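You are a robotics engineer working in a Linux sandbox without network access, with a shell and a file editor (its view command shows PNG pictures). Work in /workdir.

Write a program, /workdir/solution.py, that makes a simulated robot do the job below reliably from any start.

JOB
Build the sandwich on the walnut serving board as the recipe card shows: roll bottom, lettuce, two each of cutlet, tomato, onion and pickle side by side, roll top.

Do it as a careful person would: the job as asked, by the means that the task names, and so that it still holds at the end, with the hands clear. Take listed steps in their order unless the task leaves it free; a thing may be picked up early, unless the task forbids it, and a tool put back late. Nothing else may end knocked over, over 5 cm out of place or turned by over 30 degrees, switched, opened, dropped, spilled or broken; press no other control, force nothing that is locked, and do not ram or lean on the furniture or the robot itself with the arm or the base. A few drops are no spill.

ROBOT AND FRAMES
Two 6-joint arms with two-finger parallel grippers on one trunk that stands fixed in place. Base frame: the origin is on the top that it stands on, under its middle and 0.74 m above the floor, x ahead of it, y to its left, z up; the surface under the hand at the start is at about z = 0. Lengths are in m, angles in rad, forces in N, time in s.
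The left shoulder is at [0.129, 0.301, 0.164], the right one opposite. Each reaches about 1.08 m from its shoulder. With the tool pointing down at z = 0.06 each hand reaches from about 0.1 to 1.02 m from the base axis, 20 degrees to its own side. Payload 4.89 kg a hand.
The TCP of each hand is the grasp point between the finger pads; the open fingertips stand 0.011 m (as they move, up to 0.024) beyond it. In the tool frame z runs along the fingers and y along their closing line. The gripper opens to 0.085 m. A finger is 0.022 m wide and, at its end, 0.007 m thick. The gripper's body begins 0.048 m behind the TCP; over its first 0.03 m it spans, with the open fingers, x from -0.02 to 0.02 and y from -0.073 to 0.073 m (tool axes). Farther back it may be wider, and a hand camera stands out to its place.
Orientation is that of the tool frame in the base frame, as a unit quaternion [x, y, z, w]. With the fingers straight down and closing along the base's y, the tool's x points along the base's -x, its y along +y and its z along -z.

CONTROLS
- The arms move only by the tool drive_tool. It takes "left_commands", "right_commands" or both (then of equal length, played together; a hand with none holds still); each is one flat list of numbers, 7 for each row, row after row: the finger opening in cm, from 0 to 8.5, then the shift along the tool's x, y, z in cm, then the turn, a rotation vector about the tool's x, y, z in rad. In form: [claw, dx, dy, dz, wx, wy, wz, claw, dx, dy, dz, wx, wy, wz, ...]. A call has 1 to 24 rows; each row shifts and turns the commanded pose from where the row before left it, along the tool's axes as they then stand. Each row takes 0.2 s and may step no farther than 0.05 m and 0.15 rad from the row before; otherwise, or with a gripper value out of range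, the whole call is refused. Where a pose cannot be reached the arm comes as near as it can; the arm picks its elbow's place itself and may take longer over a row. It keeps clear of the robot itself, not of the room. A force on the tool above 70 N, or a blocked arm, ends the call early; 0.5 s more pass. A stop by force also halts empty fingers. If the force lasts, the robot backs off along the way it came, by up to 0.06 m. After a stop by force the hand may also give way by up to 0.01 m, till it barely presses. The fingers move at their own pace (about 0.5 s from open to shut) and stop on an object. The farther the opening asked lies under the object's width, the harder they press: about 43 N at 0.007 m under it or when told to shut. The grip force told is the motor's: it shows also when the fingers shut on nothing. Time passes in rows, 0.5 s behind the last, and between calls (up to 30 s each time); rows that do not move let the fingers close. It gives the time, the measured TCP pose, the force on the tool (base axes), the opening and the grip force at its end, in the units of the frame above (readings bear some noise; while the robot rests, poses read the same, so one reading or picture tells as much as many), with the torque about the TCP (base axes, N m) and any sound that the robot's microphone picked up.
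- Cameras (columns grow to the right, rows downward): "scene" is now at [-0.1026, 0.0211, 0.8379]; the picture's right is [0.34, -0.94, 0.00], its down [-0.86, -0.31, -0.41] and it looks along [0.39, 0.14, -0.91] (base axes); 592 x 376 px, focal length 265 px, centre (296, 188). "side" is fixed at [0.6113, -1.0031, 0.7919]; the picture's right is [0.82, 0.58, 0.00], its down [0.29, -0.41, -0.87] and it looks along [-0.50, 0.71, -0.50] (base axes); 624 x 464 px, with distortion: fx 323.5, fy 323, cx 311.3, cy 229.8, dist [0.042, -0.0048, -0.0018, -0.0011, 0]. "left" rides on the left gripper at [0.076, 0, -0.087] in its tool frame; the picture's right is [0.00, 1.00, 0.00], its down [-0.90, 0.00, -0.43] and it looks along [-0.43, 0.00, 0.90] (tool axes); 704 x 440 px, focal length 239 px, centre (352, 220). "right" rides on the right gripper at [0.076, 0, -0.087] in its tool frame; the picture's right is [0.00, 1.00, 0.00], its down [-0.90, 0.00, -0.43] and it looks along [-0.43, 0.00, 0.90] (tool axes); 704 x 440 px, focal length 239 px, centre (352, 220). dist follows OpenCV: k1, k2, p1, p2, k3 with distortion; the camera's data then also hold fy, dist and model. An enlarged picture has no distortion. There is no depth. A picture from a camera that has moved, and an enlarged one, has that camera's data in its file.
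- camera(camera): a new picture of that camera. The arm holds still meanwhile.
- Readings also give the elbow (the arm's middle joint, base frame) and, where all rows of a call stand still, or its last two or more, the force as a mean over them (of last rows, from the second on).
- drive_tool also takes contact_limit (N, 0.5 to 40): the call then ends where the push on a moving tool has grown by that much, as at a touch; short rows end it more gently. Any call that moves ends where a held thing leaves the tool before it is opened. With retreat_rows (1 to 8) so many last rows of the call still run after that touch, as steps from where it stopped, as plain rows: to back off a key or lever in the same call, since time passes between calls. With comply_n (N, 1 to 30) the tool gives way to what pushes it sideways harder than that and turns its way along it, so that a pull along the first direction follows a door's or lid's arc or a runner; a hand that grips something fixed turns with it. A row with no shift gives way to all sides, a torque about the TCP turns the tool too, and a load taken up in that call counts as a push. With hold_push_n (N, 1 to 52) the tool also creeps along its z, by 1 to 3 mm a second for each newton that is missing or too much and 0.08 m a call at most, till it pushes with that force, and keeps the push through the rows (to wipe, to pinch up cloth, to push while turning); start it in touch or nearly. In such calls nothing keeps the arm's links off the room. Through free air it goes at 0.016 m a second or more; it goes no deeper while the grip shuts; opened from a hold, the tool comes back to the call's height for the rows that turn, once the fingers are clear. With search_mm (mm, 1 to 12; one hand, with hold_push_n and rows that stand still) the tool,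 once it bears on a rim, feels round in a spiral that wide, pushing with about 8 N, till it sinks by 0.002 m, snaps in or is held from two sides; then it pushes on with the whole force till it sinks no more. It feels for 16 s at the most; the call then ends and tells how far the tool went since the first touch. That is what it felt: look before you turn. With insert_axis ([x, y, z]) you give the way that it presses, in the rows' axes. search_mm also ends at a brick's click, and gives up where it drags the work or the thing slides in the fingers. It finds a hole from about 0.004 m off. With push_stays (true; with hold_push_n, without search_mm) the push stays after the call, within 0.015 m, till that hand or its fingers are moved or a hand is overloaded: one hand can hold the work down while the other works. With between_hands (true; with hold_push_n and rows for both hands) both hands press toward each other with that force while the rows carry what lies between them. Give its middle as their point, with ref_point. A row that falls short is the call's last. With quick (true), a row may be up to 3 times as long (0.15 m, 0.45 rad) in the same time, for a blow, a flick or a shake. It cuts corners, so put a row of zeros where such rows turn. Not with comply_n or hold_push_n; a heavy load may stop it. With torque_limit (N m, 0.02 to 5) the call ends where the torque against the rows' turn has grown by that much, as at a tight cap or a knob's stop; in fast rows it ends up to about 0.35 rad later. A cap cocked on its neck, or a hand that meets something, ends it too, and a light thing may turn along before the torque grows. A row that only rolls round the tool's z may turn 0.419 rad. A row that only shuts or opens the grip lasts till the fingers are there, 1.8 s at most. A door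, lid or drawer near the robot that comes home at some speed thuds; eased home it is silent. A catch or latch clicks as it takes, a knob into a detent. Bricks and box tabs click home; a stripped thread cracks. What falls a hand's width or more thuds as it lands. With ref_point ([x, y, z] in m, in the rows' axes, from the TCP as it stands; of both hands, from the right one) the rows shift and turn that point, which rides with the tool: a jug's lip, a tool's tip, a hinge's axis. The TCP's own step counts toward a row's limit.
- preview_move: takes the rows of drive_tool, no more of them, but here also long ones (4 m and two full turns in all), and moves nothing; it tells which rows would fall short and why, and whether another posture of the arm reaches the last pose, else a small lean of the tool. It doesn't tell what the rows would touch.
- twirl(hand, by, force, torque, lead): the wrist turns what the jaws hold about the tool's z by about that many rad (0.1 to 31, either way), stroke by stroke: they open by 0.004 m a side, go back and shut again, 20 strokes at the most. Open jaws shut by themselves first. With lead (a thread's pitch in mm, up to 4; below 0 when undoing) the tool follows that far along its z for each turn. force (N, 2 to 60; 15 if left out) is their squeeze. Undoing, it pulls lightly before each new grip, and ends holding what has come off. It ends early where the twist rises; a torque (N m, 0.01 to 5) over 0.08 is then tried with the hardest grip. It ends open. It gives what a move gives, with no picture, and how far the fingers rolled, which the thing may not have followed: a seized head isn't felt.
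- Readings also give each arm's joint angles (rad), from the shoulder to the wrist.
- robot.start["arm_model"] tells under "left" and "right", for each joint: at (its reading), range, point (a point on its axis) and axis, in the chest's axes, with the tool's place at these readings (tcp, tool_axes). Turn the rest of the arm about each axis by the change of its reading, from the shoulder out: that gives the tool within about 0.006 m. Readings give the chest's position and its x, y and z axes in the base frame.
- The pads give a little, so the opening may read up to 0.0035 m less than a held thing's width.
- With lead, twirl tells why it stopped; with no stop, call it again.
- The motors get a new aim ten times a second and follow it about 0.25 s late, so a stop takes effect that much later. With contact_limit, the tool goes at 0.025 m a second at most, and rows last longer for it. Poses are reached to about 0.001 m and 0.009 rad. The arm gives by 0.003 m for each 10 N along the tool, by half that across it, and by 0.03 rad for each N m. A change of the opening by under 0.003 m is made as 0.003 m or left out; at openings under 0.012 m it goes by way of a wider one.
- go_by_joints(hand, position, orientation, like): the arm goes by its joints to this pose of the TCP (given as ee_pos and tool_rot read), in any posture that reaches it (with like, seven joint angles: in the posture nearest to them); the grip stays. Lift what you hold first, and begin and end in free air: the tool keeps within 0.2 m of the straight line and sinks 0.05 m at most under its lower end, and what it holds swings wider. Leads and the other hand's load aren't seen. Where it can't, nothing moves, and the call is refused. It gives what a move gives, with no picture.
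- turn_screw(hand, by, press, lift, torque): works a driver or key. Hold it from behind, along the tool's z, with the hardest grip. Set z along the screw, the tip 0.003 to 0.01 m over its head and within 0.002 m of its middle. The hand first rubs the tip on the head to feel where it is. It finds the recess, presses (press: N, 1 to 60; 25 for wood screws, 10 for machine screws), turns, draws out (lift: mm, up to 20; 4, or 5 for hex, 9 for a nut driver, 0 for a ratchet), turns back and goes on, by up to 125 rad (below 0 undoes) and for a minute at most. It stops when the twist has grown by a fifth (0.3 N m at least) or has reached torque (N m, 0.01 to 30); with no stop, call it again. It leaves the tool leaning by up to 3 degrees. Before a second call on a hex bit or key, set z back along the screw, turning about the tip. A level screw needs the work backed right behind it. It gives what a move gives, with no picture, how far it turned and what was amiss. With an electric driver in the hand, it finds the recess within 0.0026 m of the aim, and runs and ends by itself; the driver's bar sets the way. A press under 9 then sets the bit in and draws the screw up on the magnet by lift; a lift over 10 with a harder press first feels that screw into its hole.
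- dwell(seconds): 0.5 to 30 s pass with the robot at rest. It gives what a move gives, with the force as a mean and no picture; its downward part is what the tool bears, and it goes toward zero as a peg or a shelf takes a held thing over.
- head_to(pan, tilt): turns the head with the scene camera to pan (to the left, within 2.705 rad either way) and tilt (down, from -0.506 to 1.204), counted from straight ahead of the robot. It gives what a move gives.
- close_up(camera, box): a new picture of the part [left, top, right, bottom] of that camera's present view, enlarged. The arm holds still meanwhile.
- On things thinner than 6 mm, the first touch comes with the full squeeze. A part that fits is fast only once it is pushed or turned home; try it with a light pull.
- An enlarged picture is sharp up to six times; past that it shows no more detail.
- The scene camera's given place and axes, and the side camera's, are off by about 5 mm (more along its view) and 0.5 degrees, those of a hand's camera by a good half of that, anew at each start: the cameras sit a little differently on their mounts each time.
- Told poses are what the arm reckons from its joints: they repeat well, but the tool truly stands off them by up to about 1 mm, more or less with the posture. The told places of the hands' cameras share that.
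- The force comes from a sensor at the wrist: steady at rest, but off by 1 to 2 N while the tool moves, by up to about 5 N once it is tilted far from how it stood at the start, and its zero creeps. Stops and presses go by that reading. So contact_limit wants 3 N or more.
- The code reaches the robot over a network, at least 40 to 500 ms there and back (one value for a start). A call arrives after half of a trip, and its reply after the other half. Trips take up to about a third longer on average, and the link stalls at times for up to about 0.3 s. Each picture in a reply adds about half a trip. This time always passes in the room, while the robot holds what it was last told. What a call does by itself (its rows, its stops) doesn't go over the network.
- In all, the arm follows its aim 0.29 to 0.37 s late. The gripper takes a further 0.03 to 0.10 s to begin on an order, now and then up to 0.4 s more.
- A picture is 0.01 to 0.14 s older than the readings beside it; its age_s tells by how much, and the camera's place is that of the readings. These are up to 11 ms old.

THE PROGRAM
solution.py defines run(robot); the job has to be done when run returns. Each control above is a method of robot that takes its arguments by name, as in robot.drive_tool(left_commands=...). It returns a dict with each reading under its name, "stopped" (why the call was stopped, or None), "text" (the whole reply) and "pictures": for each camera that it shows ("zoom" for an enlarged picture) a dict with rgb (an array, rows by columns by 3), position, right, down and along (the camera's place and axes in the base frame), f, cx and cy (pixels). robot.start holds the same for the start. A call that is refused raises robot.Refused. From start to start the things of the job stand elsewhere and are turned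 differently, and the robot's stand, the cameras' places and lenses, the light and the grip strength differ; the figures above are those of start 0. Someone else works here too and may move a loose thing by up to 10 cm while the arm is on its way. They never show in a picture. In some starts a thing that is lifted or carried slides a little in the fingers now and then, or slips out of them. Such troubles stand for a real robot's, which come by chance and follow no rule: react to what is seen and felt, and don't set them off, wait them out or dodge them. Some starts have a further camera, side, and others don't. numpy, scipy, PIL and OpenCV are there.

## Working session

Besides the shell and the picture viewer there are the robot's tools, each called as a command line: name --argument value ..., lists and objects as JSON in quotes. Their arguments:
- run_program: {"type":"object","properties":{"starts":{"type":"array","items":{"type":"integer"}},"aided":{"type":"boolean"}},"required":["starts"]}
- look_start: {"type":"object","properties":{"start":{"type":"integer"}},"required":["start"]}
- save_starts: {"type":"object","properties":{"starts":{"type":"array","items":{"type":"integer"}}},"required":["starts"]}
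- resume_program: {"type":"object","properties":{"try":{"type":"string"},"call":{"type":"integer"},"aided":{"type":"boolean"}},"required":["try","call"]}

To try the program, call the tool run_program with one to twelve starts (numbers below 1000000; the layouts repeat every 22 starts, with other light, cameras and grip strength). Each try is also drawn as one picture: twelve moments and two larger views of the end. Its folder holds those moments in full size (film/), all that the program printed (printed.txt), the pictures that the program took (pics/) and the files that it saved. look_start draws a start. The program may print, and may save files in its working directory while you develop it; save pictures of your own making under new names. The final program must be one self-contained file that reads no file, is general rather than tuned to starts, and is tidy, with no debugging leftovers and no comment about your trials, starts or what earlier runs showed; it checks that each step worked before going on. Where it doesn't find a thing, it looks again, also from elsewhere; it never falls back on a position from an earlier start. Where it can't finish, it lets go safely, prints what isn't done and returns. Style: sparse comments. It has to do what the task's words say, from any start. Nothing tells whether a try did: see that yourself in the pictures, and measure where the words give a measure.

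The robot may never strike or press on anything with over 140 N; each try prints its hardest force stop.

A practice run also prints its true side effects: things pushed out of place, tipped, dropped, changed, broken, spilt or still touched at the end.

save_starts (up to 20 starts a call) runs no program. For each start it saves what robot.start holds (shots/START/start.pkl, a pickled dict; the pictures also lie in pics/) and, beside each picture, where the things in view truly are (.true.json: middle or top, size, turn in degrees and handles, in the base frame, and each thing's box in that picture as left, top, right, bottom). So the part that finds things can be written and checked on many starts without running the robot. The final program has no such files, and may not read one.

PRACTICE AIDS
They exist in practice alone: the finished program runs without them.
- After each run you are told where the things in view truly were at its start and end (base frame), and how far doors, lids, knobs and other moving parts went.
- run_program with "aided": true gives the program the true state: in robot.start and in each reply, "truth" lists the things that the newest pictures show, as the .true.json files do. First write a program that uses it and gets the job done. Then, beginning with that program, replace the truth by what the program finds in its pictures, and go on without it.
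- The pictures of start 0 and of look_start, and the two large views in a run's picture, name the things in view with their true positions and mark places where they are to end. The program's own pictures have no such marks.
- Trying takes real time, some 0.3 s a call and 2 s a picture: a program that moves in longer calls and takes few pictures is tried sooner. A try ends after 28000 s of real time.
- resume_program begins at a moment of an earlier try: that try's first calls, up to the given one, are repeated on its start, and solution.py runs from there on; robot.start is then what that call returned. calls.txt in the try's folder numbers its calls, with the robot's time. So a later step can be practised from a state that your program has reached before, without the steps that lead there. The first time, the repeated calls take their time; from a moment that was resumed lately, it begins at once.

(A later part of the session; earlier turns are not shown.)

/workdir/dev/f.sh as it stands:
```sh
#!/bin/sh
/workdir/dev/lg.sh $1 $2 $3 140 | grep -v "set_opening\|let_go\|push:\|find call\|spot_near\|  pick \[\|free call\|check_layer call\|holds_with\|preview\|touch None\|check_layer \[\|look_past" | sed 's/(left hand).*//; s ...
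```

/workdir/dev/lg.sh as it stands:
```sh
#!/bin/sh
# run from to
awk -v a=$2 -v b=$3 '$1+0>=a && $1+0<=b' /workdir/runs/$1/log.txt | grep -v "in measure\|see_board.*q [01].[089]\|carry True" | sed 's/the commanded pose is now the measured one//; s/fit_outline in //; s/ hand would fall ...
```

```bash
cd /workdir; dev/lg.sh 047_start19 170 370 150 | grep -v "let_go\|find call\|spot_near\|check_layer call\|preview\|look_past" | sed 's/(left hand).*//; s/(right hand).*//; s/measure in inspect//' | head -60; for s in 9 15; do echo; dev/lg.sh 047_start$s 170 400 150 | grep -B14 "slipped" | grep -v "let_go\|find call\|spot_near\|check_layer call\|preview\|look_past"| sed 's/(left hand).*//; s/(right hand).*//; s/measure in inspect//'; done; grep -h "STOP" runs/047*/log.txt | cut -c1-90
```

```text
 170.5    holds_with 1.0 True last 1.8
 172.3 place call 93 
 175.1 DROP cutlet row 7 of 8 at [0.254 0.247 0.081] call 95
 175.1 PRINT Trying again: TEST drop of the cutlet.
 176.2    set_opening 0.0622 -> 0.0612 force 0.10 fz -0.9
 183.8    check_layer [25, 26] cutlet [279. 147.  38.] yaw 105 tilt 4.4 q 0.19 | err [  41.6 -180.1   15.7] dyaw 10.6 true tilt 25
 183.8    check_layer [25, 26] cutlet [256. 243.  35.] yaw 107 tilt 5.3 q 0.31 | err [ 18.8 -84.4  13.5] dyaw 12.9 true tilt 25
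 183.8    check_layer empty [-0.0445, 0.0445] misses []
 191.6     [28, 30] cutlet [238. 327.  22.] yaw 90 tilt 24.0 q 1.00 | err [ 0.6  0.1 -0.3] dyaw -3.9 true tilt 25
 191.6 pick call 109   
 228.5    approach right open 0.064 cost 0.92 tool tilt 16 twist 0.38 at [0.236  0.3315 0.0375]
 228.5    pick [31] cutlet [238. 328.  21.] yaw 90 tilt 24.0 q 1.00 | err [ 0.6  0.9 -0.7] dyaw -3.9 true tilt 25
 235.6    feel_down touch None off [-0.3  0.2  0.1]
 237.4   STOP call 157 F [1.1, 0.6, -0.2] stopped in row 1 
 237.4    set_opening 0.0525 -> 0.0532 force 0.70 fz -0.2
 238.8    holds_with 1.0 False last 0.6
 240.2    set_opening 0.0640 -> 0.0643 force 0.10 fz 0.3
 241.6    set_opening 0.0522 -> 0.0532 force 0.80 fz 0.5
 245.6    holds_with 1.0 False last 1.0
 247.0    set_opening 0.0640 -> 0.0640 force 0.00 fz 0.0
 248.4    set_opening 0.0520 -> 0.0532 force 1.90 fz 0.5
 248.4    holds_with 1.0 True last 1.9
 250.2 place call 166 
 263.5 MOVED roll bottom [  2.  -5. -26.]
 263.5    holds_with 0.25 True last 1.0
 263.5    check_load [32] cutlet [254. 240.  65.] yaw 105 tilt 10.6 q 1.00 | err [-0.2  1.1 -0.3] dyaw -0.1 true tilt 12
 270.6    holds_with 0.25 False last 0.1
 270.6 PRINT Trying again: the cutlet slipped from the fingers.
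 272.0    set_opening 0.0620 -> 0.0620 force 0.00 fz -0.1
 289.9    check_layer [34, 35] cutlet [277. 154.  46.] yaw 105 tilt 0.0 q 0.00 | err [ 20.3 -84.7   1.5] dyaw 0.5 true tilt 0
 289.9    check_layer [34, 35] cutlet [257. 240.  43.] yaw 103 tilt 7.3 q 1.00 | err [ 0.3  0.9 -0.9] dyaw -1.5 true tilt 0
 289.9    check_layer empty [-0.0445] misses [3.3]
 316.1     [45, 47] cutlet [369. 437.  21.] yaw 177 tilt 0.0 q 0.98 | err [0.2 0.2 0.1] dyaw -2.7 true tilt 0
 316.1 pick call 209   
 323.4    approach left open 0.071 cost 0.02 tool tilt 0 twist -0.55 at [0.3692 0.4372 0.0361]
 323.4    pick [48] cutlet [369. 437.  21.] yaw 177 tilt 0.0 q 1.00 | err [0.2 0.2 0.1] dyaw -2.5 true tilt 0
 330.1    feel_down touch None off [0.4 0.5 0.2]
 332.0   STOP call 215 F [-0.2, -0.8, 0.4] stopped in row 1 
 332.0    set_opening 0.0525 -> 0.0552 force 0.10 fz 0.4
 332.0    holds_with 1.0 False last 0.1
 333.4    set_opening 0.0710 -> 0.0716 force 0.10 fz 0.7
 334.8    set_opening 0.0522 -> 0.0532 force 2.00 fz 1.2
 334.8    holds_with 1.0 True last 2.0
 336.7 place call 218 
 341.4    holds_with 0.25 True last 1.2
 341.4    check_load [49] cutlet [279. 154.  64.] yaw 104 tilt 1.9 q 1.00 | err [0.5 0.1 0.4] dyaw -2.8 true tilt 0
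 346.9    feel_down touch None off [0.2 0.5 1. ]
 348.2    set_opening 0.0710 -> 0.0712 force 0.10 fz 0.4
 357.3    check_layer [50, 51] cutlet [278. 154.  46.] yaw 102 tilt 4.6 q 1.00 | err [-0.2 -0.   0.6] dyaw -1.9 true tilt 0
 357.3    check_layer [50, 51] cutlet [257. 240.  44.] yaw 102 tilt 5.9 q 1.00 | err [-0.   0.9 -0.2] dyaw -1.6 true tilt 0
 357.3    check_layer empty [] misses [1.8, 3.3]
 357.3 stand_back call 230
 363.2 PRINT The sandwich is built.
 363.2 real 481 cpu 26 calls 232

 285.4   STOP call 150 F [-0.6, 0.4, 1.5] stopped in row 17 
 285.4    feel_down touch 5.5 off [-0.3 -0.2  5.5]
 289.6   push: clock: 289.6 | left_ee_pos: [0.4774, 0.1632, 0.0398] | left_tool_rot: [-0.091, 0.996, 0.001, -0.001] | left_ft_force: [-2.0, -0.2, 3.7]
 290.9    set_opening 0.0240 -> 0.0245 force 0.00 fz 2.8
 306.7     [47, 49] cutlet [477. 160.   8.] yaw 89 tilt 0.0 q 1.00 | err [-0.8 -0.9  0. ] dyaw -2.6 true tilt 0
 306.7 pick call 167   
 314.6    approach left open 0.071 cost 0.17 tool tilt 0 twist -1.30 at [0.4772 0.1601 0.023 ]
 314.6    pick [50] cutlet [478. 160.   8.] yaw 90 tilt 0.0 q 1.00 | err [-0.3 -0.6  0. ] dyaw -1.9 true tilt 0
 321.9    feel_down touch None off [0.3 0.5 0.5]
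 323.5    set_opening 0.0525 -> 0.0533 force 1.30 fz 0.9
 324.9    holds_with 1.0 True last 1.4
 326.8 place call 175 
 334.9    holds_with 0.25 False last 0.0
 334.9 PRINT Trying again: the cutlet slipped from the fingers.

 208.2   push: clock: 208.2 | left_ee_pos: [0.2775, 0.0953, 0.0392] | left_tool_rot: [0.422, 0.907, 0.003, 0.001] | left_ft_force: [1.2, -2.2, 4.2] | 
 210.1    set_opening 0.0240 -> 0.0244 force 0.10 fz -0.6
 228.1     [39, 41] cutlet [277.  94.   8.] yaw 0 tilt 0.0 q 1.00 | err [-0.8  1.2  0. ] dyaw -0.5 true tilt 0
 228.1 pick call 123   
 236.0    approach left open 0.071 cost 0.15 tool tilt 0 twist 0.64 at [0.2772 0.0942 0.023 ]
 236.0    pick [42] cutlet [276.  94.   8.] yaw 1 tilt 0.0 q 1.00 | err [-1.6  1.1  0. ] dyaw 0.1 true tilt 0
 243.1    feel_down touch None off [ 0.3 -0.  -0. ]
 244.8    set_opening 0.0525 -> 0.0524 force 4.60 fz 0.3
 244.8    holds_with 1.0 True last 4.6
 246.8   STOP call 130 F [-0.1, 0.8, -0.1] stopped in row 4 
 250.3    holds_with 0.25 False last 0.0
 250.3 PRINT Trying again: the cutlet slipped from the fingers.
 171.7   STOP call 85 F [1.0, 0.5, 0.2] stopped in row 18 (right hand): the force on the t
 164.5   STOP call 87 F [0.3, 0.0, 0.2] stopped in row 1 (right hand): the held thing left
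 204.0   STOP call 106 F [0.0, -0.3, 1.0] stopped in row 18 (left hand): the force on the 
 246.8   STOP call 130 F [-0.1, 0.8, -0.1] stopped in row 4 (left hand): the held thing le
  69.4   STOP call 32 F [0.3, -0.2, -0.2] stopped in row 5 (left hand): the held thing lef
 164.6   STOP call 88 F [-0.5, 0.0, -0.1] stopped in row 1 (left hand): the held thing lef
 237.4   STOP call 157 F [1.1, 0.6, -0.2] stopped in row 1 (right hand): the held thing le
 332.0   STOP call 215 F [-0.2, -0.8, 0.4] stopped in row 1 (left hand): the held thing le
 244.6   STOP call 127 F [-0.3, 0.3, 0.4] stopped in row 1 (left hand): the held thing lef
 285.4   STOP call 150 F [-0.6, 0.4, 1.5] stopped in row 17 (left hand): the force on the 
```

```bash
cd /workdir; ls; ls src dev; wc -l src/*; cat src/f_cook.py
```

```text
dev
old
pics
runs
shots
solution.py
src
start0
dev:
an8.py
base.py
cal.py
cal2.pkl
cal2.py
cal3.py
col.py
crops.pkl
crops.py
data.py
drop.py
drop_cut.py
e1.py
e2.py
e3.py
e4.py
e5.py
ed.py
ev1.pkl
ev1.py
ev2.py
exp1.py
exp10.py
exp11.py
exp2.py
exp3.py
exp4.py
exp5.py
exp6.py
exp7.py
exp8.py
exp9.py
f.sh
fing.py
grips.py
harness.py
lay.py
lg.sh
lib.py
m1.png
m2.png
marg.py
mk.sh
mont.py
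o1.py
o2.py
o3.py
pal.py
pal2.py
pix.pkl
pix2.pkl
slips.py
sum.py
t1.py
t10.py
t11.py
t12.py
t2.py
t3.py
t4.py
t5.py
t6.py
t7.py
t8.py
t9.py
touch.py

src:
a_head.py
b_kinds.py
b_palette.py
c_view.py
c_vision.py
d_arm.py
e_grasp.py
f_cook.py
  134 src/a_head.py
   58 src/b_kinds.py
   14 src/b_palette.py
  114 src/c_view.py
  278 src/c_vision.py
  191 src/d_arm.py
   97 src/e_grasp.py
  561 src/f_cook.py
 1447 total
class Cook:
    """Builds the sandwich layer by layer, checking each piece in pictures before it takes the next."""

    def __init__(self, robot):
        self.arms = [Arm(robot, "left"), Arm(robot, "right")]
        self.card = self.board = None
        self.axis = level(0, 0, 0)      # the sandwich in the board's frame
        self.layers = []                # the kinds of the finished layers
        self.filled = []                # the places taken in the layer being laid
        self.laid = set()               # the places of that layer where a piece was let go
        self.tried = []                 # the grasps that failed in that layer
        self.sightings = []
        self.hemmed_in = None           # a piece from which something kept the fingers
        self.dragged = None             # a piece as it lay before it was dragged
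        self.fallen = None              # the kind of which a piece may have fallen and stand on edge
        self.leaf_is_bent = False
        self.setbacks = self.misfits = self.doubts = 0

    @property
    def height(self):
        return BOARD.height + sum(kind.height for kind in self.layers)

    def slot(self, kind, offset):
        place = self.board.pose @ self.axis @ level(offset, 0, 0)
        return Piece(kind, place.at_height(FLOORS[kind] + kind.height / 2))

    def stack(self):
        """Corner points of a hull round the sandwich so far."""
        top = self.height + max([piece.kind.height for piece in self.filled], default=0.0)
        corners = [box((-0.095, 0.095), (-0.04, 0.04), (BOARD.height, min(top, 0.04))), box((-0.09, 0.09), (-0.03, 0.03), [top])]
        return (self.board.pose @ self.axis).at_height(0).apply(np.vstack(corners))

    def from_stack(self, points):
        """How far the points lie beside and above the sandwich."""
        local = np.abs((self.board.pose @ self.axis).inverse().apply(points)[:, :2]) - [0.095, 0.04]
        return np.linalg.norm(np.maximum(local, 0), axis=1), points[:, 2] - self.stack()[:, 2].max()

    def sandwich(self):
        """The pieces laid so far."""
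        return self.filled + [self.slot(kind, offset) for kind, offsets in RECIPE[:len(self.layers)] for offset in offsets]

    # Moving

    def is_clear(self, pose, opening, margin=0.012):
        bulk = pose.apply(hand_bulk(opening))
        if self.board and np.max(self.from_stack(bulk), axis=0).min() < margin:
            return False
        points = np.vstack([bulk, pose.apply(tip_corners(opening))])
        return bulk[:, 2].min() > 0.028 and (self.card is None or self.card.gap(points) > margin)

    def floor(self, arm, xy):
        """The least height at which the hand may travel over this place."""
        if self.board is None:
            return 0.36 if self.card is None else 0.16
        hang, radius = 0.035, 0.08
        if arm.load:
            hang += arm.load.kind.sag
            radius = max(radius, arm.load.kind.length / 2 + 0.02)
        beside, above = self.from_stack(np.array([[*xy, 0.0]]))
        return hang + max(0.042 if arm.load else 0.06, 0.008 - above[0] - 0.5 * max(0.0, beside[0] - radius))

    def route(self, arm, goal, beyond=()):
        """A way to the goal that the arm can go and that clears the card, or None."""
        def floor(xy):
            return self.floor(arm, xy)

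        middle = Pose(np.array([0.33, (arm.pose.p[1] + goal.p[1]) / 2, max(arm.pose.p[2], goal.p[2])]), goal.R)
        plans = [([], [arm.pose, goal]), ([], [arm.pose, middle, goal])]
        if self.is_tight(arm.pose):
            back = self.way_back(arm)
            plans.append((back, [back[-1], goal]))
        for lead, stops in plans:
            way = lead + [pose for a, b in zip(stops, stops[1:]) for pose in arm.sweep(a, b, floor)]
            if self.clears_card(arm, way) and arm.reaches(way + list(beyond)):
                return way
        return None

    def is_tight(self, pose):
        """Whether the hand is close to the robot's mast or to an arm's base."""
        return min(apart(pose.p, place) for place in [(0, 0)] + [arm.base for arm in self.arms]) < 0.28

    def way_back(self, arm):
        """The way by which the hand came into a tight place, backwards."""
        way = []
        for pose in arm.trail[::-1]:
            pose = pose.at_height(max(pose.p[2], self.floor(arm, pose.p[:2])))
            if not way or not pose.is_near(way[-1], 0.04, 0.2):
                way.append(pose)
            if len(way) > 8 or not self.is_tight(pose):
                break
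        return way

    def clears_card(self, arm, way):
        if self.card is None:
            return True
        points = np.vstack([hand_bulk(arm.opening), tip_corners(arm.opening)] + ([arm.load.points] if arm.load else []))
        least = min(0.012, self.card.gap(arm.pose.apply(points)) - 0.002)
        return all(self.card.gap(pose.apply(points)) > least for pose in arm.rows(way, 0.1))

    def go(self, arm, goal):
        way = self.route(arm, goal)
        if way is None:
            raise Trouble(f"the {arm.side} arm has no way to where it is needed")
        self.travel(arm, way)

    @staticmethod
    def travel(arm, way):
        stop = arm.follow(way)
        if stop:
            raise Trouble(f"the {arm.side} arm was stopped: {stop}")

    def park(self, arm, ahead=False):
        """Puts the arm aside, or high ahead of its base, which turns its shoulder the other way."""
        goal = hand_down(0.40, 0.286 * arm.sign, 0.64) if ahead else hand_down(0.16, 0.76 * arm.sign, 0.36, 1.2 * arm.sign)
        if np.linalg.norm(arm.pose.p - goal.p) < 0.01:
            return
        other = self.other(arm)
        if arm is not self.arm and apart(other.pose.p, arm.base) < 0.45:
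            xy = [0.33, 0.05 * other.sign]
            self.go(other, Pose(np.array([*xy, self.floor(other, xy)]), other.pose.R))
        self.go(arm, goal)

    def other(self, arm):
        return self.arms[arm is self.arms[0]]

    def use(self, arm, other_ahead=False):
        self.park(self.other(arm), other_ahead)
        self.arm = arm
        return arm

    def parkings(self, arm, point):
        """Whether to park the other arm ahead: first not, then so, where its shoulder may be in the way."""
        return (False, True) if apart(point, self.other(arm).base) < 0.35 else (False,)

    def arms_for(self, point):
        """The arms in the order in which they suit this place; the one at work has a head start."""
        return sorted(self.arms, key=lambda arm: apart(point, arm.base) - 0.25 * (arm is self.arm))

    # Looking

    def surveys(self, arms):
        """Pictures of the whole table, then of the corners that the arms hide in those."""
        for x, y, z, yaw in ((0.27, 0.33, 0.45, 0.0), (0.20, 0.13, 0.30, -1.0), (0.37, 0.42, 0.28, 0.0), (0.28, 0.66, 0.32, 0.8)):
            for arm in arms:
                goal = hand_down(x, y * arm.sign, z, yaw * arm.sign)
                if self.card is None and z < 0.4:
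                    goal = goal.at_height(0.4)
                way = self.route(self.use(arm), goal)
                if way:
                    self.travel(arm, way)
                    yield arm.look()

    def remember(self, piece):
        known = [old for old in self.sightings if old.kind is piece.kind and apart(old.pose.p, piece.pose.p) < 0.03]
        if piece.score > 0.45 and all(piece.score > old.score for old in known):
            self.sightings = [old for old in self.sightings if old not in known] + [piece]

    def note(self, view):
        """Remembers the loose food that a picture of the table shows."""
        without = [self.card.points] + ([self.stack()] if self.layers else [])
        for kind in FOODS:
            if kind not in self.layers:
                for piece in spot(view, kind, 0.7 * kind.height + 0.005, TABLE, without, kind is self.fallen):
                    self.remember(piece)

    def look_pair(self, piece, enlarge=True):
        """Two pictures of the piece from a little apart; from another side after each doubt."""
        height = 0.19 if piece.kind is BOARD else 0.13
        for arm in self.arms_for(piece.pose.p):
            out = piece.pose.p[:2] - self.use(arm).base
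            inward = np.arcsin(np.clip((0.26 - np.linalg.norm(out)) / (height + WRIST_TO_TCP), 0.0, 0.5))
            swings = np.roll([0.0, 0.6, -0.6, 1.2, -1.2], -self.doubts)
            for pitch, swing in product((inward, inward + 0.2 if inward else -0.3), swings):
                about = level(*piece.pose.p, np.arctan2(out[1], out[0]) + swing) @ leaning(0, pitch)
                first, second = sorted((about @ hand_down(0.04, side, height) for side in (-0.045, 0.045)),
                                       key=lambda pose: apart(pose.p, arm.pose.p))
                if all(arm.strain(pose) < np.inf and self.is_clear(pose, FULL_OPENING) for pose in (first, second)):
                    way = self.route(arm, first, [second])
                    if way:
                        views = []
                        for leg in (way, [second]):
                            self.travel(arm, leg)
                            views.append(arm.look(piece if enlarge else None))
                        return views
        raise Trouble(f"neither arm can get a look at the {piece.kind.name}")

    def look_past_glare(self, piece, views):
        """A further picture from round about the piece, away from the first of the views, which has the worst glare."""
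        arm = self.arm
        about = Pose(piece.pose.p, views[-1].tool.R @ DOWN)
        poses = [about @ leaning(roll, pitch) @ about.inverse() @ view.tool
                 for view in views for roll, pitch in ((0.4, 0), (-0.4, 0), (0, 0.4), (0, -0.4))]
        for pose in sorted(poses, key=lambda pose: pose.tilt / 8 - np.linalg.norm(pose.p - views[0].tool.p)):
            if (min(np.linalg.norm(pose.p - view.tool.p) for view in views) > 0.045 and pose.tilt < 0.7
                    and arm.strain(pose) < np.inf and self.is_clear(pose, FULL_OPENING)):
                way = self.route(arm, pose)
                if way:
                    self.travel(arm, way)
                    return arm.look(piece)
        return None

    def inspect(self, guess, without, may_recentre=True):
        """The exact pose of the piece near the guess, or None, and the two pictures that show it best."""
        def clarity(view):
            return found[view].score if found[view] else 0.0

        steep = guess.kind is self.fallen
        found = {view: spot_near(view, guess, without, steep) for view in self.look_pair(guess)}
        views = sorted(found, key=clarity)
        if may_recentre and found[views[-1]] and apart(found[views[-1]].pose.p, guess.pose.p) > 0.03:
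            return self.inspect(found[views[-1]], without, False)
        while guess.kind.is_round and len(views) < 4 and found[views[-1]] and clarity(views[-2]) < 0.7:
            view = self.look_past_glare(found[views[-1]], views)
            if view is None:
                break
            found[view] = spot_near(view, guess, without, steep)
            views = sorted(found, key=clarity)
        views = views[-2:]
        return measure([found[view] for view in views], views, without, steep) if found[views[0]] else None, views

    def get_bearings(self):
        for arm in self.arms:
            self.park(arm)
        views = []
        for view in self.surveys(self.arms[::-1]):
            views.append(view)
            self.card = find_card(views) if len(views) > 1 else None
            if self.card:
                break
        else:
            raise Trouble("the recipe card wasn't found")
        for view in views:
            self.note(view)
        self.find_board(views[::-1])

    def find_board(self, views=()):
        for view in chain(views, self.surveys(self.arms_for(self.arm.pose.p))):
            for guess in spot(view, BOARD, 0.012, TABLE, [self.card.points]):
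                board, _ = self.inspect(guess, [self.card.points])
                if board:
                    turned = self.board is not None and abs(wrap(board.pose.yaw - self.board.pose.yaw)) > np.pi / 2
                    self.board = replace(board, pose=board.pose @ level(0, 0, 0, np.pi * turned))
                    return
        raise Trouble("the serving board wasn't found")

    def see_board(self, views, without=()):
        """The board as these pictures show it; its score is low if it isn't where it was."""
        return fit_outline(self.board, views, [0.005, 0.005, 0, 0, 0, 0.03], [self.stack(), *without])

    def find(self, kind):
        """A loose piece of this kind, measured from close by, and the pictures of it. Strays on the board come first."""
        for view in chain([None], self.surveys(self.arms_for(self.arm.pose.p))):
            if view:
                self.note(view)
            for guess in sorted((piece for piece in self.sightings if piece.kind is kind), reverse=True,
                                key=lambda piece: piece.score + self.board.covers(piece.pose.p, 0.02)):
                self.sightings.remove(guess)
                piece, views = self.inspect(guess, [self.card.points] + [piece.points for piece in self.filled])
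                if piece:
                    return piece, views
                self.doubts += 1
        raise Trouble(f"no loose {kind.name} was found")

    # Handling

    def effort(self, arm, grasp, slot):
        """How ill a grasp suits this arm, which is to carry the piece to the slot."""
        tried = sum(grasp.pose.is_near(old.pose, 0.03, 0.7) for old in self.tried)
        crowded = sum(max(0.0, 0.35 - apart(point, self.other(arm).base)) for point in (grasp.pose.p, slot.pose.p))
        return grasp.cost + arm.strain(grasp.pose) + 0.4 * tried + 0.6 * (arm is not self.arm) + 8 * crowded

    def approach(self, piece, options, back, slot):
        """Brings a hand to so far back from the best of the grasps that an arm can reach with room to spare."""
        options = [grasp for grasp in options if self.is_clear(grasp.pose, grasp.opening, 0.006)]
        efforts = {arm: {grasp: self.effort(arm, grasp, slot) for grasp in options} for arm in self.arms}
        arms = sorted(self.arms, key=lambda arm: min(efforts[arm].values(), default=0.0))
        for limit, arm in product((3.0, 10.0), arms):
            choice = sorted((grasp for grasp in options if efforts[arm][grasp] < limit), key=efforts[arm].get)
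            toward = np.append(self.other(arm).base - piece.pose.p[:2], 0.0)
            room = [yawed(side) @ toward * 0.006 / np.linalg.norm(toward) + UP * z for side, z in ((1, 0), (-1, 0), (-1, 0.07), (1, 0.07))]
            for other_ahead, grasp in product(self.parkings(arm, piece.pose.p), choice[:int(7 * limit)]):
                beyond = [grasp.pose.shifted(by) for by in [grasp.pull] + room]
                way = self.route(self.use(arm, other_ahead), grasp.pose.shifted(back), beyond)
                if way:
                    arm.opening = grasp.opening
                    self.travel(arm, way)
                    return arm, grasp
        raise Trouble(f"neither arm reaches the {piece.kind.name}")

    def safe_grasps(self, piece, views):
        """The grasps whose fingers, less open if need be, keep off the board and the sandwich."""
        kind, safe = piece.kind, []
        solids = [] if kind is LETTUCE else [self.board, *self.sandwich()]
        for grasp in grasps(piece, views):
            for opening in (grasp.opening, kind.width + LEAST_SPARE):
                if intrusion(grasp.pose.apply(np.vstack([fingers(opening), fingers(kind.width)])), solids) < 0.002:
                    safe.append(replace(grasp, opening=opening))
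                    break
        return safe

    def pick(self, piece, options, slot):
        kind, normal = piece.kind, piece.pose.R[:, 2]
        back = normal * (kind.height + 0.014 + max(0.0, -kind.tips))
        try:
            arm, grasp = self.approach(piece, options, back, slot)
        except Trouble:
            self.hemmed_in = piece if self.setbacks else None
            raise
        self.tried.append(grasp)
        freedom = [0.002, 0.002, 0, 0, 0, 0.0 if kind.is_round else 0.02]
        seen = fit_outline(piece, [arm.look()], freedom, reaches=(0.008, 0.004, 0.003))
        if seen.score < 0.4 or seen.miss(piece) > 0.006:
            raise Trouble(f"the {kind.name} is no longer where it was")
        goal = seen.pose @ piece.pose.inverse() @ grasp.pose
        self.travel(arm, [goal.shifted(normal * ((arm.pose.p - goal.p) @ normal - 0.006))])
        if not arm.straddle(goal, normal, kind.width + LEAST_SPARE):
            self.hemmed_in = piece
            raise Trouble(f"a finger met something beside the {kind.name}")
        arm.grip(kind, BENT_EDGE if kind is LETTUCE and self.leaf_is_bent else 0.0)
        self.leaf_is_bent |= kind is LETTUCE
        self.lift(arm, seen)

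    def gather(self, leaf, slot):
        """Takes a leaf that lies too flat for its edges to be gripped by pushing it together into a fold."""
        options = [Grasp(leaf.pose @ hand_down(0, 0, fingertip(FULL_OPENING) - 0.005, flip), FULL_OPENING, 0.0)
                   for flip in (0, np.pi)]
        arm, grasp = self.approach(leaf, options, UP * 0.015, slot)
        if not 0.002 < (arm.feel_down(grasp.pose) or 0.0) < 0.008:
            self.hemmed_in = leaf
            raise Trouble(f"the fingers found no footing beside the {leaf.kind.name}")
        arm.slide_shut(0.019)
        self.lift(arm, leaf)

    def lift(self, arm, piece):
        arm.load = replace(piece, pose=arm.pose.inverse() @ piece.pose)
        arm.taken_at = arm.pose
        self.carry(arm, [arm.pose.shifted(piece.pose.R[:, 2] * (0.02 + piece.kind.sag))], 0.05)

    def want_of_room(self, point):
        """How much too near to the sandwich, the card or the robot a piece at this point lies."""
        points = np.array([point])
        gaps = [self.from_stack(points)[0][0] - 0.07, apart(point, self.board.pose.p) - 0.13,
                self.card.gap(points) - 0.1, apart(point, (0, 0)) - 0.2]
        return -sum(min(0.0, gap) for gap in gaps + [apart(point, arm.base) - 0.22 for arm in self.arms])

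    def safe_pokes(self, piece, options):
        """The pokes that bring neither the fingers nor the piece against the sandwich, rated by where it ends."""
        solids, core, costs = self.sandwich(), piece.pose.apply(piece.kind.surface * 0.7), {}
        for poke in options:
            swept = [poke.pose.apply(fingers(poke.opening)) + share * poke.pull for share in (0, 0.5, 1)]
            if intrusion(np.vstack([*swept, core + poke.pull]), solids) < 0.002:
                costs[poke] = poke.cost + 25 * self.want_of_room(piece.pose.p + poke.pull)
        least = min(costs.values(), default=0.0)
        return [replace(poke, cost=cost - least) for poke, cost in costs.items()]

    def free(self, piece, views, slot):
        """Slides a piece gently away from what it leans on or lies against."""
        self.hemmed_in = None
        sticks = self.dragged is not None and apart(self.dragged.pose.p, piece.pose.p) < 0.012
        by_edge = piece.leans or sticks or self.board.covers(piece.pose.p)
        self.dragged = None if by_edge else piece
        arm, poke = self.approach(piece, self.safe_pokes(piece, (shoves if by_edge else drags)(piece, views)), UP * 0.04, slot)
        self.tried.append(poke)
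        self.travel(arm, [poke.pose.shifted(UP * (0.025 if by_edge else 0.01))])
        touched = arm.feel_down(poke.pose.shifted(UP * (0.0 if by_edge else -0.006)), 0.004) is not None
        if by_edge and arm.pose.apply(tip_corners(arm.opening))[:, 2].min() < piece.points[:, 2].max() - 0.004:
            arm.shove(poke.pull, 0.002 * touched)
        elif touched and not by_edge:
            arm.drag(poke.pull)
        self.release(arm)
        self.remember(replace(piece, pose=piece.pose.shifted(0.7 * poke.pull)))

    def carry(self, arm, way, speed=0.12):
        stop = arm.follow(way, speed)
        if stop or arm.grip_force < 0.4 * arm.load.kind.hold:
            self.check_load(arm)
        return not stop

    def check_load(self, arm):
        """Finds the held piece in a picture. Returns that picture."""
        kind, view = arm.load.kind, arm.look()
        held = replace(arm.load, pose=view.tool @ arm.load.pose)
        between = view.share(kind.looks)[view.covered([held.pose.apply(kind.surface * [0.5, 0.6, 1])])]
        if not (np.mean(between > 0.5) > 0.2 if kind is LETTUCE else arm.holds_with(0.25)):
            arm.load = None
            raise Trouble(f"the {kind.name} slipped from the fingers")
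        if not kind.sag:
            freedom = [0.003, 0.003, 0.001, 0.03, 0.03, 0.0] if kind.is_round else [0.005, 0.001, 0.001, 0.02, 0.05, 0.02]
            held = fit_outline(held, [view], freedom)
            if held.score > 0.5:
                arm.load = replace(held, pose=view.tool.inverse() @ held.pose)
        return view

    def hand_for(self, arm, place):
        """The hand's pose that sets its load down on the place, with the fingertips above what is beneath."""
        pose = place @ arm.load.pose.inverse()
        lowest = pose.apply(tip_corners(arm.opening))[:, 2].min()
        return pose.shifted(UP * max(0.001, self.height + 0.0015 - lowest))

    def way_to_slot(self, arm, offset):
        """A way that carries the load to over its place, and the turn that the load has there."""
        kind = arm.load.kind
        slot = self.slot(kind, offset).pose
        spins = np.linspace(0, 2 * np.pi, 16 if kind.is_round else 2, endpoint=False)
        goals = [(spin, self.hand_for(arm, slot @ level(0, 0, 0, spin))) for spin in spins]
        goals.sort(key=lambda goal: arm.strain(goal[1]) + 0.1 * abs(arm.attitude(goal[1])[0] - arm.attitude(arm.pose)[0])
                   + 0.4 * abs(goal[1].R[:, 1] @ slot.R[:, 0]))
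        for other_ahead, (spin, goal) in product(self.parkings(arm, slot.p), goals):
            if arm.strain(goal) < np.inf and self.is_clear(goal, kind.width + 0.016, 0.003):
                way = self.route(self.use(arm, other_ahead), goal.shifted(UP * (0.018 + kind.sag)), [goal])
                if way:
                    return way, spin
        raise Trouble(f"the {arm.side} arm can't bring the {kind.name} to its place")

    def bring(self, arm, offset):
        for _ in range(5):
            way, spin = self.way_to_slot(arm, offset)
            if self.carry(arm, way):
                return spin
        raise Trouble(f"the {arm.side} arm was stopped on its way to the board")

    def place(self, offset):
        arm = self.arm
        kind = arm.load.kind
        spin = self.bring(arm, offset)
        view = self.check_load(arm)
        if self.see_board([view], [view.tool.apply(arm.load.points)]).score < 0.6:
            raise Trouble("the board is no longer where it was")
        goal = self.hand_for(arm, self.slot(kind, offset).pose @ level(0, 0, 0, spin))
        self.carry(arm, [goal.shifted(UP * (0.014 + kind.sag))], 0.05)
        arm.feel_down(goal)
        self.release(arm)
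        self.laid.add(offset)
        self.tried = []

    def release(self, arm):
        if arm.load:
            arm.set_opening(arm.load.kind.width + 0.016)
            arm.load = None
        elif arm.opening < FULL_OPENING:
            arm.set_opening(arm.opening + 0.01)
        arm.follow([arm.pose.shifted(UP * 0.04)], 0.08)
        arm.opening = FULL_OPENING

    def let_go(self):
        """Puts a piece that is still held back where it was taken, and lifts the hand clear."""
        arm = self.arm
        if arm.load:
            way = self.route(arm, arm.taken_at.shifted(UP * 0.02))
            if way and not arm.follow(way, 0.12):
                arm.feel_down(arm.taken_at)
            else:
                arm.feel_down(arm.pose.at_height(arm.taken_at.p[2]))
        self.release(arm)

    # Building

    def lies_well(self, piece, offset):
        slot = self.slot(piece.kind, offset)
        play = piece.kind.play * min(2.0, 1 + 0.25 * self.misfits)
        return piece.score > 0.5 and piece.miss(slot) < play and abs(piece.pose.p[2] - slot.pose.p[2]) < 0.006

    def is_caught(self, piece):
        """Whether the piece leans too far sideways to be gripped unharmed, or leaves the fingers no room."""
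        return (not piece.kind.is_round and abs(piece.pose.R[2, 1]) > 0.24
                or self.hemmed_in is not None and apart(self.hemmed_in.pose.p, piece.pose.p) < 0.015)

    def check_layer(self, kind, offsets):
        """Looks at the sandwich. Returns the places of this layer that are still to be filled, and the pictures."""
        views = self.look_pair(self.slot(kind, 0.0), enlarge=False)
        board = self.see_board(views)
        if board.score > 0.82:
            self.board = board
        else:
            self.find_board(views)
            views = self.look_pair(self.slot(kind, 0.0), enlarge=False)
        self.filled, empty = [], []
        for offset in offsets:
            piece = fit_outline(self.slot(kind, offset), views, [0.01, 0.01, 0.005, 0.1, 0.1, 0.0 if kind.is_round else 0.1])
            if self.lies_well(piece, offset) and any(is_its_colour(piece, view) for view in views):
                self.filled.append(piece)
            else:
                empty.append(offset)
        for offset in self.laid.intersection(empty):
            self.remember(replace(self.slot(kind, offset), score=1.0))
            self.misfits += 1
        self.laid.difference_update(empty)
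        return empty, views

    def note_strays(self, kind, views):
        """Remembers the pieces that lie on the board or the sandwich, but not in their places."""
        plan = Plan.round_about(self.board.pose.p, 0.2)
        without = [self.card.points] + [piece.points for piece in self.filled]
        for view, z in product(views, (self.height, BOARD.height)):
            for piece in spot(view, kind, z + kind.height / 2, plan, without, kind is self.fallen):
                if self.board.covers(piece.pose.p, 0.02):
                    self.remember(piece)

    def lay(self, kind, offsets):
        empty, self.setbacks, self.misfits, self.doubts = list(offsets), 0, 0, 0
        while empty:
            if self.setbacks > 19:
                raise Trouble(f"the {kind.name} couldn't be laid")
            piece, views = self.find(kind)
            offset = min(empty, key=lambda offset: apart(self.slot(kind, offset).pose.p, piece.pose.p))
            if self.lies_well(piece, offset):
                self.filled.append(piece)
                self.laid.add(offset)
                empty.remove(offset)
                continue
            slot, options = self.slot(kind, offset), self.safe_grasps(piece, views)
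            try:
                if not options or self.is_caught(piece):
                    self.setbacks += 1
                    self.free(piece, views, slot)
                    continue
                if kind is LETTUCE and piece.pose.p[2] < LEAF_ON_DISH - 0.001:
                    self.gather(piece, slot)
                else:
                    self.pick(piece, options, slot)
                self.place(offset)
            except Trouble as trouble:
                print(f"Trying again: {trouble}.")
                self.let_go()
                self.remember(piece)
            to_do = len(empty)
            empty, views = self.check_layer(kind, offsets)
            if len(empty) >= to_do:
                self.setbacks += 1
                self.doubts += 1
                self.fallen = kind if offsets is PAIR else None
            if empty:
                self.note_strays(kind, views)
        if kind is ROLL_BOTTOM:
            roll = self.board.pose.inverse() @ self.filled[0].pose
            self.axis = level(*roll.p[:2], 0, roll.yaw)
        self.layers.append(kind)
        self.filled, self.laid = [], set()

    def build(self):
        self.get_bearings()
        for kind, offsets in RECIPE:
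            self.lay(kind, offsets)

    def stand_back(self):
        if self.arm.load:
            self.let_go()
        for arm in self.arms_for(self.arm.pose.p):
            self.park(arm)


def run(robot):
    cook = Cook(robot)
    for step in (cook.build, cook.stand_back):
        try:
            step()
        except (Trouble, robot.Refused) as trouble:
            print(f"Stopped: {trouble}.")
    missing = [kind.name for kind, _ in RECIPE if kind not in cook.layers]
    print("Not done: " + ", ".join(missing) + "." if missing else "The sandwich is built.")
```

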